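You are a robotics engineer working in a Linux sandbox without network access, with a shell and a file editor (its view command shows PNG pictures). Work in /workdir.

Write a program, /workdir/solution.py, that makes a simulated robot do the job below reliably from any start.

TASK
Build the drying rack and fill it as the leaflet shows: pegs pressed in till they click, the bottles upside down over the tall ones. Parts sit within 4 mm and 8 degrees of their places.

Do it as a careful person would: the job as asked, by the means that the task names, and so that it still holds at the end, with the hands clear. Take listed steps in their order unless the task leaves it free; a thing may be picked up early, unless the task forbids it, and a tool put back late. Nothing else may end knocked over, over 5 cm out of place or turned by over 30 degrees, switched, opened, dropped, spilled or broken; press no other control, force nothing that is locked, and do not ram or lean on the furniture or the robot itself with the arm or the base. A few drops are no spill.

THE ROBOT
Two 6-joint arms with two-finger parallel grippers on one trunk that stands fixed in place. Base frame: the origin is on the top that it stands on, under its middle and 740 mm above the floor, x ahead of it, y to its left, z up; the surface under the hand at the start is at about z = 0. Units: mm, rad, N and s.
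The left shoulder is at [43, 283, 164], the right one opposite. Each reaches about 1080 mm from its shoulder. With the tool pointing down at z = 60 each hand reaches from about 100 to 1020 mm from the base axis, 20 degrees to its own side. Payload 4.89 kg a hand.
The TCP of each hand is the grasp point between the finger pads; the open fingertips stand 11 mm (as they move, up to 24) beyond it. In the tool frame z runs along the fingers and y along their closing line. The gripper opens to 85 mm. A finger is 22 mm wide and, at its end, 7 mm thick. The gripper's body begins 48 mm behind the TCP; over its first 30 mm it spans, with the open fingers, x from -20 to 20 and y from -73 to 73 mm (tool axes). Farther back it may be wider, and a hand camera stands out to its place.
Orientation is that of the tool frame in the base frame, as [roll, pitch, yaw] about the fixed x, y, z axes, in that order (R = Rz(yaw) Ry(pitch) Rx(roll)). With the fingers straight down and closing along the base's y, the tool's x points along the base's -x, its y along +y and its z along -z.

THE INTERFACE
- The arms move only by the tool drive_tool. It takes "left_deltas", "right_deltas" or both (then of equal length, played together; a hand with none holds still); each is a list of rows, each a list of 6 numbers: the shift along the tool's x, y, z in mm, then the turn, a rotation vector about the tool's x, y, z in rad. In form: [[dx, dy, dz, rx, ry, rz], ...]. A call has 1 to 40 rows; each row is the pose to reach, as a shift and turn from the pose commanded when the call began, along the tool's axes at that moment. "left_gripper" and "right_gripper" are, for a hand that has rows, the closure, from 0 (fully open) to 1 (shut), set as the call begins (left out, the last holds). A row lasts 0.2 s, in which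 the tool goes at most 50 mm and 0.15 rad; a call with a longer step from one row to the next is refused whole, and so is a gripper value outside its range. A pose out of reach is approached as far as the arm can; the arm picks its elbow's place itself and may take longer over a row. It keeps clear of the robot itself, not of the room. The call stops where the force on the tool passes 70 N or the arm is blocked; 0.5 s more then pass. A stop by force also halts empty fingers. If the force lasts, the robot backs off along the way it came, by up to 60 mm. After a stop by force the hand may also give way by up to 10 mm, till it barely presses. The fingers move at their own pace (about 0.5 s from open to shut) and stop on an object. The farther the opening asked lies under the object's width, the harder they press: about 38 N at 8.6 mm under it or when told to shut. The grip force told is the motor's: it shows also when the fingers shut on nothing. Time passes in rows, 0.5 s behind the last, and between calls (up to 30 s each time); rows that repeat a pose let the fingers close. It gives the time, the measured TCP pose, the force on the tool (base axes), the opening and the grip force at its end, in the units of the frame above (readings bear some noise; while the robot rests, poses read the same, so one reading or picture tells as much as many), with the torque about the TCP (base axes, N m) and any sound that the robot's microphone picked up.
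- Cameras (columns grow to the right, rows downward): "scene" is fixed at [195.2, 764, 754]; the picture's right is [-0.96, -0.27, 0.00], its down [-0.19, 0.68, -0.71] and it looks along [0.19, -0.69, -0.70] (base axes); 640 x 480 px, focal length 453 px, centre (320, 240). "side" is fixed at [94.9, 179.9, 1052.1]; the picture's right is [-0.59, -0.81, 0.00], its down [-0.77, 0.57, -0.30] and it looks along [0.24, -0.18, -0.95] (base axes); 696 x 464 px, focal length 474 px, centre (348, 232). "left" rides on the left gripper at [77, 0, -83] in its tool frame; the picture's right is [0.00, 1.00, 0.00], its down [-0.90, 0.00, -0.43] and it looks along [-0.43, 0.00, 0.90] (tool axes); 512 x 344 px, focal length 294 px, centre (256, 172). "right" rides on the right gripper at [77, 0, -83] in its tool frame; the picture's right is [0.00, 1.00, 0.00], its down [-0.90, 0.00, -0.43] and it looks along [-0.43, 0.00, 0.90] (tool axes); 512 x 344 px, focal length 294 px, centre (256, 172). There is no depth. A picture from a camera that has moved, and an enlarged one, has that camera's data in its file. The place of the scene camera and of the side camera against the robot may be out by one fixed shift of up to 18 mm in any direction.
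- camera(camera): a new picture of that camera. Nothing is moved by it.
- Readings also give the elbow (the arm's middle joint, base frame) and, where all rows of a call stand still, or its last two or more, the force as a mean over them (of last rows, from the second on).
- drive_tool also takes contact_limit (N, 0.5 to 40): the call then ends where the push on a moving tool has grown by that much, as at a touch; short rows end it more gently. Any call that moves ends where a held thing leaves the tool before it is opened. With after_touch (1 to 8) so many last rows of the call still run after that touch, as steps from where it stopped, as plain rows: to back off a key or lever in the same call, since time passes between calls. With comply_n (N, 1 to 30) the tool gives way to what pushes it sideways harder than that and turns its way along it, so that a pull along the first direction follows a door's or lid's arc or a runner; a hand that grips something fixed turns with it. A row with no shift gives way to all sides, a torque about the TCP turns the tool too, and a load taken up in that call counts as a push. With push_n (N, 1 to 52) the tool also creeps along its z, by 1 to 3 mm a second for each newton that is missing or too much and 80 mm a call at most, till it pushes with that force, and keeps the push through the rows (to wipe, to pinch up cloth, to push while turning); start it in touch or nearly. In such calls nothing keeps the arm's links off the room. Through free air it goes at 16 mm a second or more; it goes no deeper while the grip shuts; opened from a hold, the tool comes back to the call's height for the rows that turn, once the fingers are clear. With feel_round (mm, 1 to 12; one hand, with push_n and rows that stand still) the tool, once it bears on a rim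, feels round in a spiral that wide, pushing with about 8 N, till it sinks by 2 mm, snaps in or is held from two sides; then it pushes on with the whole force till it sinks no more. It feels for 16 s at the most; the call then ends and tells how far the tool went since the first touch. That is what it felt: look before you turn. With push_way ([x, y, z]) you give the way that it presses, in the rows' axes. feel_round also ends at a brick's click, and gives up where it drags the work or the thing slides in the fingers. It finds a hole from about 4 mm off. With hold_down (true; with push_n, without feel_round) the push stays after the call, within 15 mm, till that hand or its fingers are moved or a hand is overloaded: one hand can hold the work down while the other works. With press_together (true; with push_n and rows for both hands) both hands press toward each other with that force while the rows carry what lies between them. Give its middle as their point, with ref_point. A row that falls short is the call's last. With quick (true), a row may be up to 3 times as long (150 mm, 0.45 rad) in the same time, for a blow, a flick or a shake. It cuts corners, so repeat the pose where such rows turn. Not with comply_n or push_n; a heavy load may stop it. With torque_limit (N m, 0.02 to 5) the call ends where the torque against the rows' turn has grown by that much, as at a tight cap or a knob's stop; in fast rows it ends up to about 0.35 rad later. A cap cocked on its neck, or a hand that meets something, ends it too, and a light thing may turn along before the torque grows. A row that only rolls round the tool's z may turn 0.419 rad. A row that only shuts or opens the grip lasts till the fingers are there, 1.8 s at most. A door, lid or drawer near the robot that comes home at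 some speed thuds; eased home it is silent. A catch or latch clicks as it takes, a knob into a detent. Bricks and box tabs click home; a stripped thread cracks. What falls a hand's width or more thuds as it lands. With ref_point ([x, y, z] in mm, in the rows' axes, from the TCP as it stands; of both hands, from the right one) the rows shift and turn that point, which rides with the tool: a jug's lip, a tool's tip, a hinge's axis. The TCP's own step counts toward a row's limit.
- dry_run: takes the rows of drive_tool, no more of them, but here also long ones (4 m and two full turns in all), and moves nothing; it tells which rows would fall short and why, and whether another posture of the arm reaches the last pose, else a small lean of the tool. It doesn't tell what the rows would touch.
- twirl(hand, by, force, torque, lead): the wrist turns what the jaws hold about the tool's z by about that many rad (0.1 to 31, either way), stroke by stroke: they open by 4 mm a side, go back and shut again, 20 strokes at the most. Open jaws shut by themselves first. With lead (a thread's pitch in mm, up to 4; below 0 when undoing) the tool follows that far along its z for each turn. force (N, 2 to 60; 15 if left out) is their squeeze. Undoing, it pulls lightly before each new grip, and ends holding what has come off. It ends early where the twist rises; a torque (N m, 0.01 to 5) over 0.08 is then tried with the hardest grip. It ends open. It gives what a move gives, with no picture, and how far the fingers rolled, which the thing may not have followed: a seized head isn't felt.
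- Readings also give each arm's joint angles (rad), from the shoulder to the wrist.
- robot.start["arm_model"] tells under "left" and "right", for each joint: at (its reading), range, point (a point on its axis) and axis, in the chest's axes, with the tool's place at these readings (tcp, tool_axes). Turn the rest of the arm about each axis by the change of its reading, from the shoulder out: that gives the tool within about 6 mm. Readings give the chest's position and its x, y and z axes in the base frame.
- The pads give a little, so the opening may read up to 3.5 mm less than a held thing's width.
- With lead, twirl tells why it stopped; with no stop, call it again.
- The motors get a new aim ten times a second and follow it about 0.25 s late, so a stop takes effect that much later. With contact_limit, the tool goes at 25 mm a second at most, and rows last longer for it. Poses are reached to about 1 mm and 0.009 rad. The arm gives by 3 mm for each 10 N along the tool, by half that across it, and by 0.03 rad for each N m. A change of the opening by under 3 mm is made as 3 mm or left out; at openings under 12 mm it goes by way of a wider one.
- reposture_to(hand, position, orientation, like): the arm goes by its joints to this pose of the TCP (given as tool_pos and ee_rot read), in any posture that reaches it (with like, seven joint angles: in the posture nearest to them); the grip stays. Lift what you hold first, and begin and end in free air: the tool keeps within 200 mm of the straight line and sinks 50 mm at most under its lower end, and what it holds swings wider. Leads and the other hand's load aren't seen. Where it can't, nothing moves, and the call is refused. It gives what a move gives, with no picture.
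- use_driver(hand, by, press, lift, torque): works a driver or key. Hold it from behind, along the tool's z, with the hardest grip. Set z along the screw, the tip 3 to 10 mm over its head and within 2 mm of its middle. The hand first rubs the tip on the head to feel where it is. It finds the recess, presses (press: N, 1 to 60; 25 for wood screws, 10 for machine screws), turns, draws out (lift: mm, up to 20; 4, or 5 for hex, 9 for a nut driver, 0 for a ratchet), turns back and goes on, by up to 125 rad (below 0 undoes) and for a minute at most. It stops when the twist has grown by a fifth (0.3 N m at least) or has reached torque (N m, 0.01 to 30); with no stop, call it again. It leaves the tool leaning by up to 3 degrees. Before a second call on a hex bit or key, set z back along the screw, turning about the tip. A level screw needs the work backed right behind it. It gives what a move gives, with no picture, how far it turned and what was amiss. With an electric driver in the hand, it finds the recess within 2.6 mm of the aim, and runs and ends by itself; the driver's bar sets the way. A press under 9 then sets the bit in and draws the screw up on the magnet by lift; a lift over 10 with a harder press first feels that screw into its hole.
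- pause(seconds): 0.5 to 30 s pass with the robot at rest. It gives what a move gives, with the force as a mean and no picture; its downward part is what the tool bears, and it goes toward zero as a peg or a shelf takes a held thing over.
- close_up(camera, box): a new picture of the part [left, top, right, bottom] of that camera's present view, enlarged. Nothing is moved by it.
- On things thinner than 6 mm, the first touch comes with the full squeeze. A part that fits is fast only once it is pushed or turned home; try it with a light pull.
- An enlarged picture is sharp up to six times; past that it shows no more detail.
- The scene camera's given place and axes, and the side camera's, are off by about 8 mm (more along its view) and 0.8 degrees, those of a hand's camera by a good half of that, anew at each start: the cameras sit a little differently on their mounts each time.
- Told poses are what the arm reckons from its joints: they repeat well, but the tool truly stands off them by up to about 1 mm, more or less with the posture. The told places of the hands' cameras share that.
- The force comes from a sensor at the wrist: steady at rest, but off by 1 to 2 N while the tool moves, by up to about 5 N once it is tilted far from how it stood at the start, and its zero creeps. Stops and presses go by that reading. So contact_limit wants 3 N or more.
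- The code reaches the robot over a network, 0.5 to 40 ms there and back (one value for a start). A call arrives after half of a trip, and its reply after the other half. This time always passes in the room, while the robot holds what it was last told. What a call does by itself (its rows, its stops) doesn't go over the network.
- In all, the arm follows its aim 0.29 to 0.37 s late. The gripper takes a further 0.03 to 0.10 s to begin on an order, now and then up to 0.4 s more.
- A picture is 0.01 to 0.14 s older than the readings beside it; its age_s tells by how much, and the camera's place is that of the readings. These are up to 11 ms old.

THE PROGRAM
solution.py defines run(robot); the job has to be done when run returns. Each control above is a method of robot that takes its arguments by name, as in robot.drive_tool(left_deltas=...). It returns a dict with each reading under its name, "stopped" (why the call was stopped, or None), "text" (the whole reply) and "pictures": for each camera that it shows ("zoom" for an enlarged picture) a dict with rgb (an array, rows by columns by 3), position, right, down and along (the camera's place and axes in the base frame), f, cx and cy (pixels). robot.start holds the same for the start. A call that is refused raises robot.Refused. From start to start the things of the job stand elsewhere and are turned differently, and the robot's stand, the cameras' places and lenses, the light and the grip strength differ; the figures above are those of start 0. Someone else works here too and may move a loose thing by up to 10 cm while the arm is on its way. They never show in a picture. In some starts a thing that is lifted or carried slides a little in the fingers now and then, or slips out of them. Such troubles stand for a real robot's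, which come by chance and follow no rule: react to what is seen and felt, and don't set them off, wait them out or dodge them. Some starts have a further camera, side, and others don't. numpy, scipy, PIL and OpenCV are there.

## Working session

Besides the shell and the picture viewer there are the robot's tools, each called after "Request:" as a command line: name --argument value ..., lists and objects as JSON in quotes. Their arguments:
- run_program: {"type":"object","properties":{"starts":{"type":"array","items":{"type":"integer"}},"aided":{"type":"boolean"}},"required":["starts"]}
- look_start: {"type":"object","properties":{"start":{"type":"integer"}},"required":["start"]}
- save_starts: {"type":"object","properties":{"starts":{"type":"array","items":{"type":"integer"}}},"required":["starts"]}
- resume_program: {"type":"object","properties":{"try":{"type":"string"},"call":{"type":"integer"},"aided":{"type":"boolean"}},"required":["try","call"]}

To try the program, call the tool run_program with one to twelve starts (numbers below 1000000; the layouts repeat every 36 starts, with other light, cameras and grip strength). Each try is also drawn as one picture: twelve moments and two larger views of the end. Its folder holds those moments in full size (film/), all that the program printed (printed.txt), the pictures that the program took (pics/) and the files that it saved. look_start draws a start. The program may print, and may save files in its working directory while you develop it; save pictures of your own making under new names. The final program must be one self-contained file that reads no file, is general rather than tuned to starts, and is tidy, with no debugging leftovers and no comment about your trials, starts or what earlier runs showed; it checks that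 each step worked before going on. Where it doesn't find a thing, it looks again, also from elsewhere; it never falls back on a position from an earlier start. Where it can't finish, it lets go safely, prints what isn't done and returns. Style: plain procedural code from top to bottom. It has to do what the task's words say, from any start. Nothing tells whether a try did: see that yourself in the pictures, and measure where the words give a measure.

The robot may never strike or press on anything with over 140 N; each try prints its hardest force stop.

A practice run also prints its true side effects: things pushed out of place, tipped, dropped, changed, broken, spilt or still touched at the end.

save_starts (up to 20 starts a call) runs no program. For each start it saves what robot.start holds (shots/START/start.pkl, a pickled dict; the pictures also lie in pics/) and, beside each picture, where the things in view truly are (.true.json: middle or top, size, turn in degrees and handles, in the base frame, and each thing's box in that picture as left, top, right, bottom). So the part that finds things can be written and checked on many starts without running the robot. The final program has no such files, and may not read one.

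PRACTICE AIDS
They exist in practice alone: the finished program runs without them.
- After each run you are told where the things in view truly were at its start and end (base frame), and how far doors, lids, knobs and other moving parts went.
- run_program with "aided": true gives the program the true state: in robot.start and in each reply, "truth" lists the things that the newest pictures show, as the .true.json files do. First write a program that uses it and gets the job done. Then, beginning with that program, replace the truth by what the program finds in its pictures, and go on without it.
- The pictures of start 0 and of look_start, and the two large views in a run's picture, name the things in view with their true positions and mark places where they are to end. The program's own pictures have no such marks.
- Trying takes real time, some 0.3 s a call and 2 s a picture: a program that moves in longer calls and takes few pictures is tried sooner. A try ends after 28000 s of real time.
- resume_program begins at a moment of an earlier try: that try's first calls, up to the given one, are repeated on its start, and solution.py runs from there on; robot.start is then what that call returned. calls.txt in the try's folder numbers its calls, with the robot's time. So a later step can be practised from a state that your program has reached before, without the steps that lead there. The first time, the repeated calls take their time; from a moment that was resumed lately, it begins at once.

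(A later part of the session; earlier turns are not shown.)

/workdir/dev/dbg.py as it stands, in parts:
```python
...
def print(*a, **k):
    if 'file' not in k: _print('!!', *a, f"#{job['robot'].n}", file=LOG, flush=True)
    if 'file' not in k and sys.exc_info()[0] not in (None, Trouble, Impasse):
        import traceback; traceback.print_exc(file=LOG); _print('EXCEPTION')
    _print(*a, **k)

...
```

View /workdir/m.png

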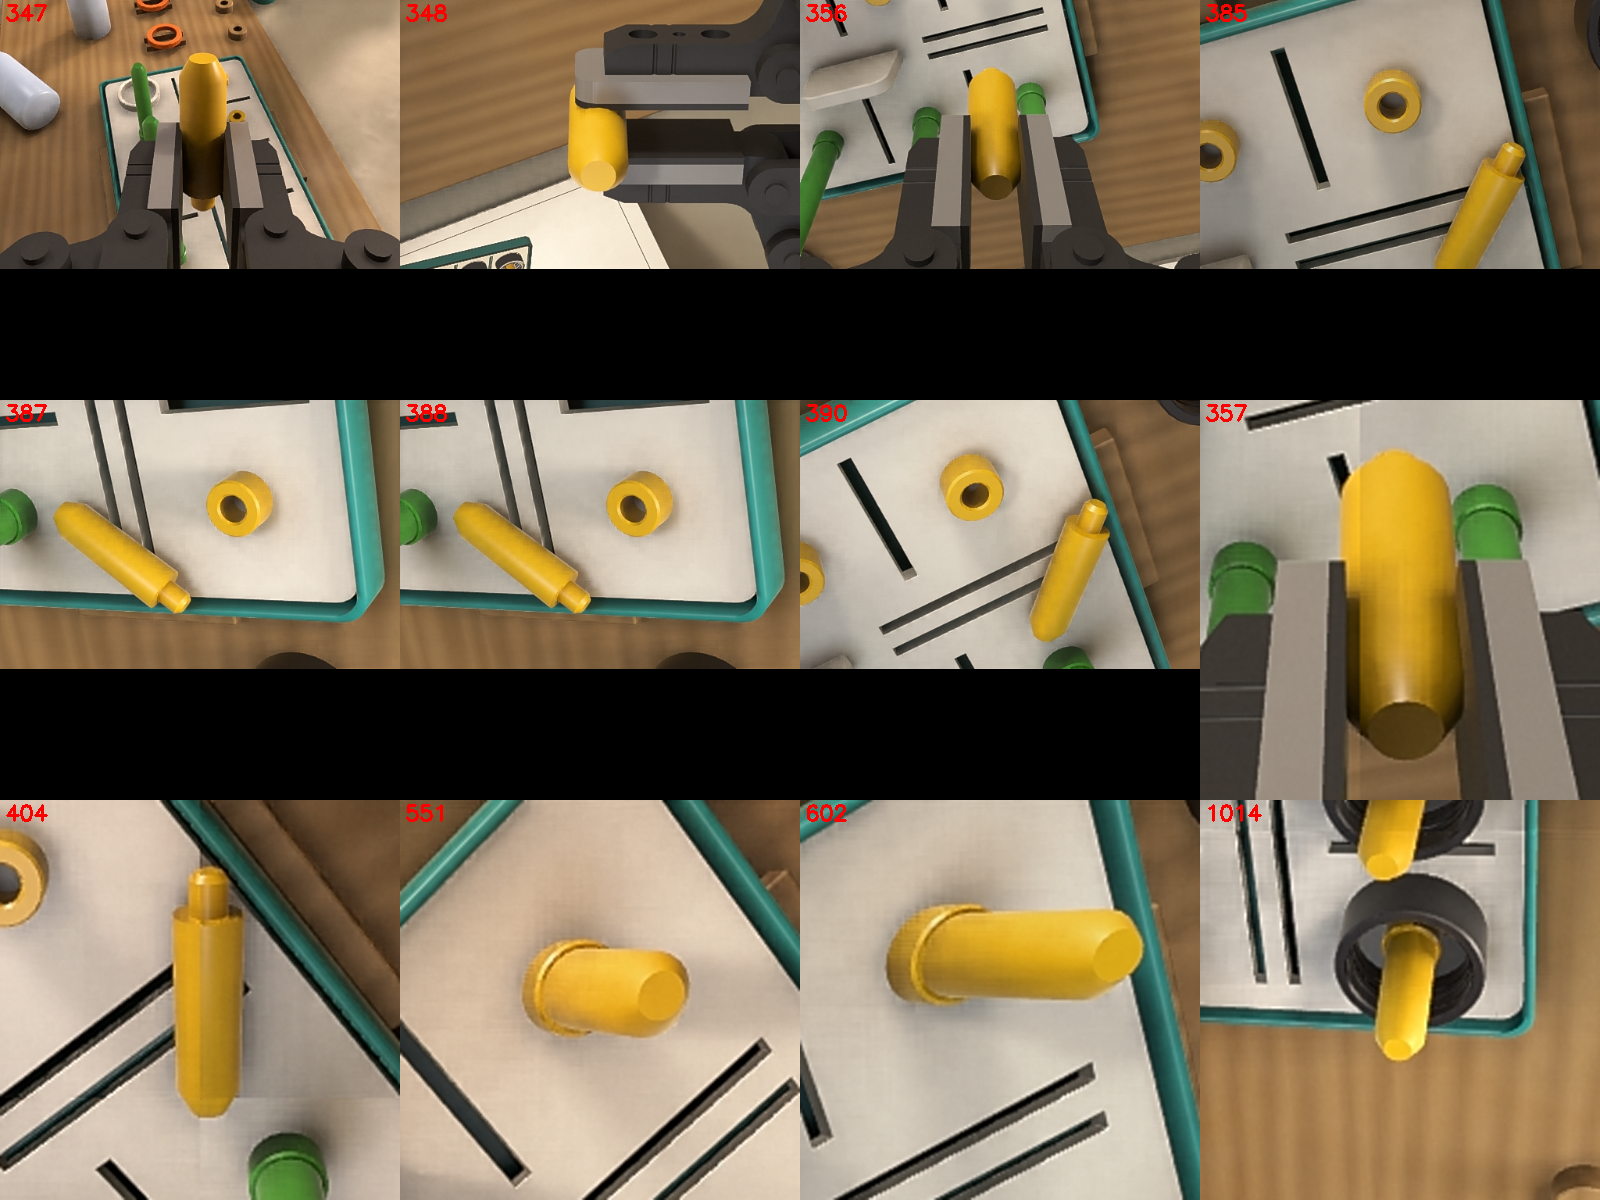

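```bash
cd /workdir && n=$(grep -n "does not go into" runs/054_start830025/log.txt | head -1 | cut -d: -f1); sed -n "$((n-32)),$((n+48))p" runs/054_start830025/log.txt | grep -v detour | cut -c1-175
```

```text
   let go at [280.65 109.05  47.54] tilt 0.3 lean 0 F [-2.8, 1.6, 2.7]
checkpoint 5 call 398 time 455.2
take ['yellow peg', (-42, -27)] #398 t455
  plan yellow peg [203.42 360.8   12.5 ] z[ 0.9   0.43 -0.  ] m0.82: left lay aside lean 45 pitch 45 grip [-8.49  0.   19.71] open 21.0
  plan yellow peg [167.7  382.13   6.5 ] z[-0.21 -0.98  0.  ] m0.89: right lay aside lean 20 pitch 90 grip [ 3.    0.   17.21] open 56
  scan v66 left {'yellow peg': 2, 'holder': 1, 'collar': 3, 'seal': 2, 'bottle': 3, 'brush': 1}
  plan yellow peg [202.98 360.74  12.5 ] z[0.9  0.43 0.  ] m0.84: left lay aside lean 45 pitch 45 grip [-8.49  0.   19.71] open 21.0
  plan yellow peg [167.35 382.65   6.5 ] z[-0.2  -0.98  0.  ] m0.75: right lay aside lean 20 pitch 90 grip [ 3.    0.   17.21] open 56
  scan v67 left {'yellow peg': 2, 'holder': 1, 'collar': 3, 'seal': 2, 'bottle': 3, 'brush': 1}
   fit take yellow peg v[68] [202.44 360.28  11.47] d[-0.42 -0.26 -0.49] 1.7deg m0.90 s1.00 
   fit take yellow peg v[59, 66, 68] [202.77 360.44  11.8 ] d[-0.1  -0.1  -0.15] 0.3deg m0.87 s1.00 
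   fit take yellow peg v[69] [203.33 360.49  11.99] d[0.56 0.05 0.18] 0.5deg m0.94 s1.00 
   fit take yellow peg v[59, 66, 68, 69] [203.02 360.49  11.73] d[ 0.25  0.05 -0.07] 0.7deg m0.87 s1.00 
   close left True err [-0.05  0.37 -0.73] gap 12.7 grip 42.5 F [-0.1, -1.5, 1.2]
hand_over ['left'] #415 t480
   fit find_in_hand yellow peg v[70, 71] [296.28 103.62 235.03] d[-0.15  0.73  0.25] 1.5deg m0.79 s0.74 
   close right True err [ 0.44 -0.37  0.46] gap 12.3 grip 42.0 F [3.0, -0.4, 0.5]
put ['right', (-42, -27)] #429 t510
   fit check_grip yellow peg v[72] [323.21  44.4  150.64] d[-0.99  0.73 -1.5 ] 3.0deg m0.81 s0.59 
   fit find_in_hand yellow peg v[72, 73] [323.31  44.22 151.95] d[-0.89  0.62 -0.29] 0.9deg m0.79 s0.63 
   fit refit_deck deck v[74] [323.92  81.7   23.56] d[ 1.27 -0.66 -0.02] 0.0deg m0.88 s0.69 
   aim [296.44  50.82  77.77] [295.9  50.5 102.1] [ 1.4 -0.7 -0.4]
   #443 right {'contact_limit': 5.0} pos [296.5  51.5  85. ] F [ 1.4 -0.5  0.7] gap 12.3 grip 41.7 | stopped in row 6 (right hand): touch
   #444 right {'push_n': 10} pos [296.7  51.5  84.9] F [ 1.3 -1.5 11.2] gap 12.3 grip 41.5 | 
   #445 right {'push_n': 10} pos [296.6  51.1  84.9] F [1.3 1.3 7.8] gap 12.3 grip 42.1 | 
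   #446 right {'push_n': 14} pos [296.5  51.4  84.9] F [ 0.1 -2.6 14. ] gap 12.3 grip 41.4 | 
   #447 right {'push_n': 10, 'feel_round': 2} pos [295.1  53.1  84.5] F [-1.8 -4.5  9. ] gap 12.3 grip 41.5 | the right tool went since the first touch: [-1.5, 1.7, -0.2]
   #448 right {'push_n': 3} pos [295.1  52.9  84.5] F [ 0.7 -1.4  3.2] gap 12.3 grip 42.0 | 
   #449 right {'push_n': 20} pos [295.5  52.9  84.3] F [-0.1 -3.7 20.2] gap 12.3 grip 41.9 | 
   #450 right {'push_n': 3} pos [295.1  53.   84.5] F [ 1.1 -1.1  2.6] gap 12.3 grip 41.7 | 
!! Trouble: the yellow peg does not go into its place. #462
survey [] #462 t555
  scan v77 left {'yellow peg': 2, 'holder': 1, 'collar': 2, 'seal': 2, 'bottle': 3, 'brush': 1}
put ['right', (-42, -27)] #467 t557
   fit check_grip yellow peg v[78] [325.34  54.82 150.72] d[-0.98 -0.16 -1.25] 2.6deg m0.81 s0.59 
   fit find_in_hand yellow peg v[78, 79] [325.98  54.77 152.29] d[-0.44 -0.14  0.22] 0.1deg m0.73 s0.56 
   fit refit_deck deck v[80] [322.24  82.79  23.54] d[-1.68  1.1  -0.02] 0.0deg m0.82 s0.58 
   aim [295.6   55.93  77.53] [295.2  55.7 102.7] [ 0.6 -0.6 -0.2]
   #481 right {'contact_limit': 5.0} pos [296.   55.6  84.8] F [ 1.2 -0.6  1. ] gap 12.3 grip 42.1 | stopped in row 7 (right hand): touch
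   #482 right {'push_n': 10} pos [296.1  55.3  84.7] F [ 1.  -1.7 11.3] gap 12.3 grip 41.6 | 
   #483 right {'push_n': 10} pos [296.1  55.3  84.8] F [ 1.1 -1.7  8.9] gap 12.3 grip 42.3 | 
   #484 right {'push_n': 14} pos [296.5  55.1  84.7] F [-1.2  0.4 14. ] gap 12.3 grip 41.9 | 
   #485 right {'push_n': 10, 'feel_round': 2} pos [294.7  55.9  84.4] F [-0.3 -2.7  8.9] gap 12.3 grip 41.6 | the right tool went since the first touch: [-1.6, 1.0, -0.1]
   #486 right {'push_n': 3} pos [294.8  56.4  84.4] F [ 0.8 -2.2  3.5] gap 12.3 grip 41.6 | 
   #487 right {'push_n': 20} pos [295.1  56.4  84.2] F [ 0.5 -3.  20.2] gap 12.3 grip 42.4 | 
   #488 right {'push_n': 3} pos [294.6  56.3  84.4] F [ 1.9 -0.8  2.7] gap 12.3 grip 41.6 | 
!! Trouble: the yellow peg does not go into its place. #500
survey [] #500 t603
  scan v83 left {'yellow peg': 3, 'holder': 1, 'collar': 2, 'seal': 2, 'bottle': 3, 'brush': 1}
put ['right', (-42, -27)] #505 t605
   fit check_grip yellow peg v[84] [324.02  68.02 151.46] d[0.84 0.03 0.08] 0.9deg m0.88 s0.59 
   fit find_in_hand yellow peg v[84, 85] [323.9   67.92 151.67] d[0.6  0.2  0.29] 0.9deg m0.76 s0.60 
   fit refit_deck deck v[86] [321.86  83.53  23.52] d[-0.38  0.74 -0.01] 0.0deg m0.75 s0.54 
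   aim [294.71  60.3   76.99] [294.3  60.1 102.2] [ 0.  -0.3 -0.4]
   #519 right {'contact_limit': 5.0} pos [294.4  60.3  84.2] F [ 0.2 -0.4  0.9] gap 12.3 grip 42.1 | stopped in row 6 (right hand): touch
   #520 right {'push_n': 10} pos [294.9  60.5  84.1] F [-1.4 -2.  11.3] gap 12.3 grip 41.7 | 
   #521 right {'push_n': 10} pos [294.3  60.   84.1] F [ 0.6  1.  10.7] gap 12.3 grip 41.6 | 
   #522 right {'push_n': 14} pos [294.1  59.9  84.1] F [ 1.7  0.6 13.7] gap 12.3 grip 41.9 | 
   #523 right {'push_n': 10, 'feel_round': 2} pos [293.9  58.3  80.4] F [1.  1.6 7.4] gap 12.3 grip 41.9 | the right tool went since the first touch: [-0.1, -1.7, -3.9]
   #524 right {'push_n': 3} pos [293.4  57.9  80.4] F [1.8 0.  2.5] gap 12.3 grip 41.6 | 
   #525 right {'push_n': 20} pos [293.8  57.8  79.4] F [ 1.7  1.9 18.7] gap 12.3 grip 41.7 | 
   #526 right {'push_n': 3} pos [293.   57.8  79.6] F [ 2.  -0.7  5.3] gap 12.3 grip 41.2 | 
   #527 right {'push_n': 17} pos [293.4  57.6  79.4] F [ 0.7  0.2 16.3] gap 12.3 grip 42.0 | 
   #528 right {'push_n': 24} pos [293.4  57.5  75.8] F [-0.9 -0.6 22.8] gap 12.3 grip 41.4 | heard: snap
   #529 right {'push_n': 14} pos [293.3  57.7  75.9] F [ 0.2 -1.9 14.5] gap 12.3 grip 41.9 | 
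   #530 right {'push_n': 3} pos [293.2  57.7  76. ] F [ 0.1 -0.6  3.4] gap 12.3 grip 42.0 | 
   let go at [278.07  53.69  46.72] tilt 0.7 lean 31 F [0.1, -0.6, 3.4]
checkpoint 6 call 533 time 659.8
take ['yellow peg', (-42, -81)] #533 t660
  plan yellow peg [355.14 -77.15  12.5 ] z[-0.35  0.94  0.  ] m0.55: left lay aside lean 0 pitch 90 grip [-15.     0.    19.19] open 21.0
  plan yellow peg [ 348.53 -100.26   12.5 ] z[-0.2   0.98 -0.  ] m0.67: right hand over lean 0 pitch 90 grip [-18.     0.    19.19] open 21.0
  scan v87 right {'yellow peg': 1, 'holder': 1, 'collar': 2, 'seal': 2, 'bottle': 3, 'brush': 1}
!! Trouble: the yellow peg is no longer where it was. #538
survey [] #538 t664
  scan v88 right {'yellow peg': 1, 'holder': 1, 'collar': 2, 'seal': 2, 'bottle': 3, 'brush': 1}
take ['yellow peg', (-42, -81)] #543 t667
  plan yellow peg [166.76 382.39   6.5 ] z[-0.2  -0.98 -0.  ] m0.86: right lay aside lean 20 pitch 90 grip [ 1.5   0.   18.21] open 56
```

```bash
cd /workdir && python3 - <<'E'
import numpy as np
# deck; bottles x3, collar, seal, collar, seal, holder, brush (from the truth lists)
D={900012:"318,83 359,168 357,108 357,50 276,110 276,56 276,164 276,2 357,-2 357,-1",
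903623:"317,133 358,217 358,159 359,100 275,160 275,105 275,214 275,53 357,47 357,48",
907210:"323,-120 363,-36 363,-153 363,-95 280,-93 281,-148 280,-39 281,-202 363,-206 363,-206",
910811:"319,-21 358,63 359,-52 358,7 277,7 277,-47 277,61 277,-101 358,-106 360,-106",
914413:"322,81 362,166 362,107 364,47 281,109 281,55 281,162 280,1 362,-3 360,-4",
918014:"316,-22 357,62 356,5 357,-55 274,7 274,-48 273,60 274,-102 355,-106 355,-107",
921615:"318,-20 358,65 358,-52 357,7 275,6 276,-47 275,61 276,-101 358,-105 359,-105",
925216:"319,-19 359,65 359,6 359,-51 277,9 277,-46 278,62 276,-100 358,-104 357,-105",
928817:"320,82 360,166 360,108 361,50 277,109 278,54 278,164 277,1 360,-3 360,-3",
932427:"268,-17 308,67 308,-50 308,9 226,10 226,-43 226,65 226,-98 308,-102 307,-102",
936028:"318,-20 358,64 358,7 359,-50 276,7 276,-47 276,61 276,-101 357,-105 358,-105",
939634:"320,82 359,167 360,51 361,109 278,109 279,55 277,162 277,0 360,-3 361,-3"}
S=np.array([(-42,81),(-42,27),(-42,-27),(-42,-81),(40,84),(40,26),(40,-32),(40,-85)])
for k,s in D.items():
    p=np.array([list(map(float,t.split(','))) for t in s.split()]); r=p[1:]-p[0]
    print(k,np.linalg.norm(r[:,None]-S,axis=2).min(1).max().round(1))
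E
```

```text
900012 1.4
903623 2.2
907210 1.0
910811 2.2
914413 2.8
918014 2.0
921615 1.4
925216 2.2
928817 1.0
932427 1.0
936028 2.2
939634 1.4
```

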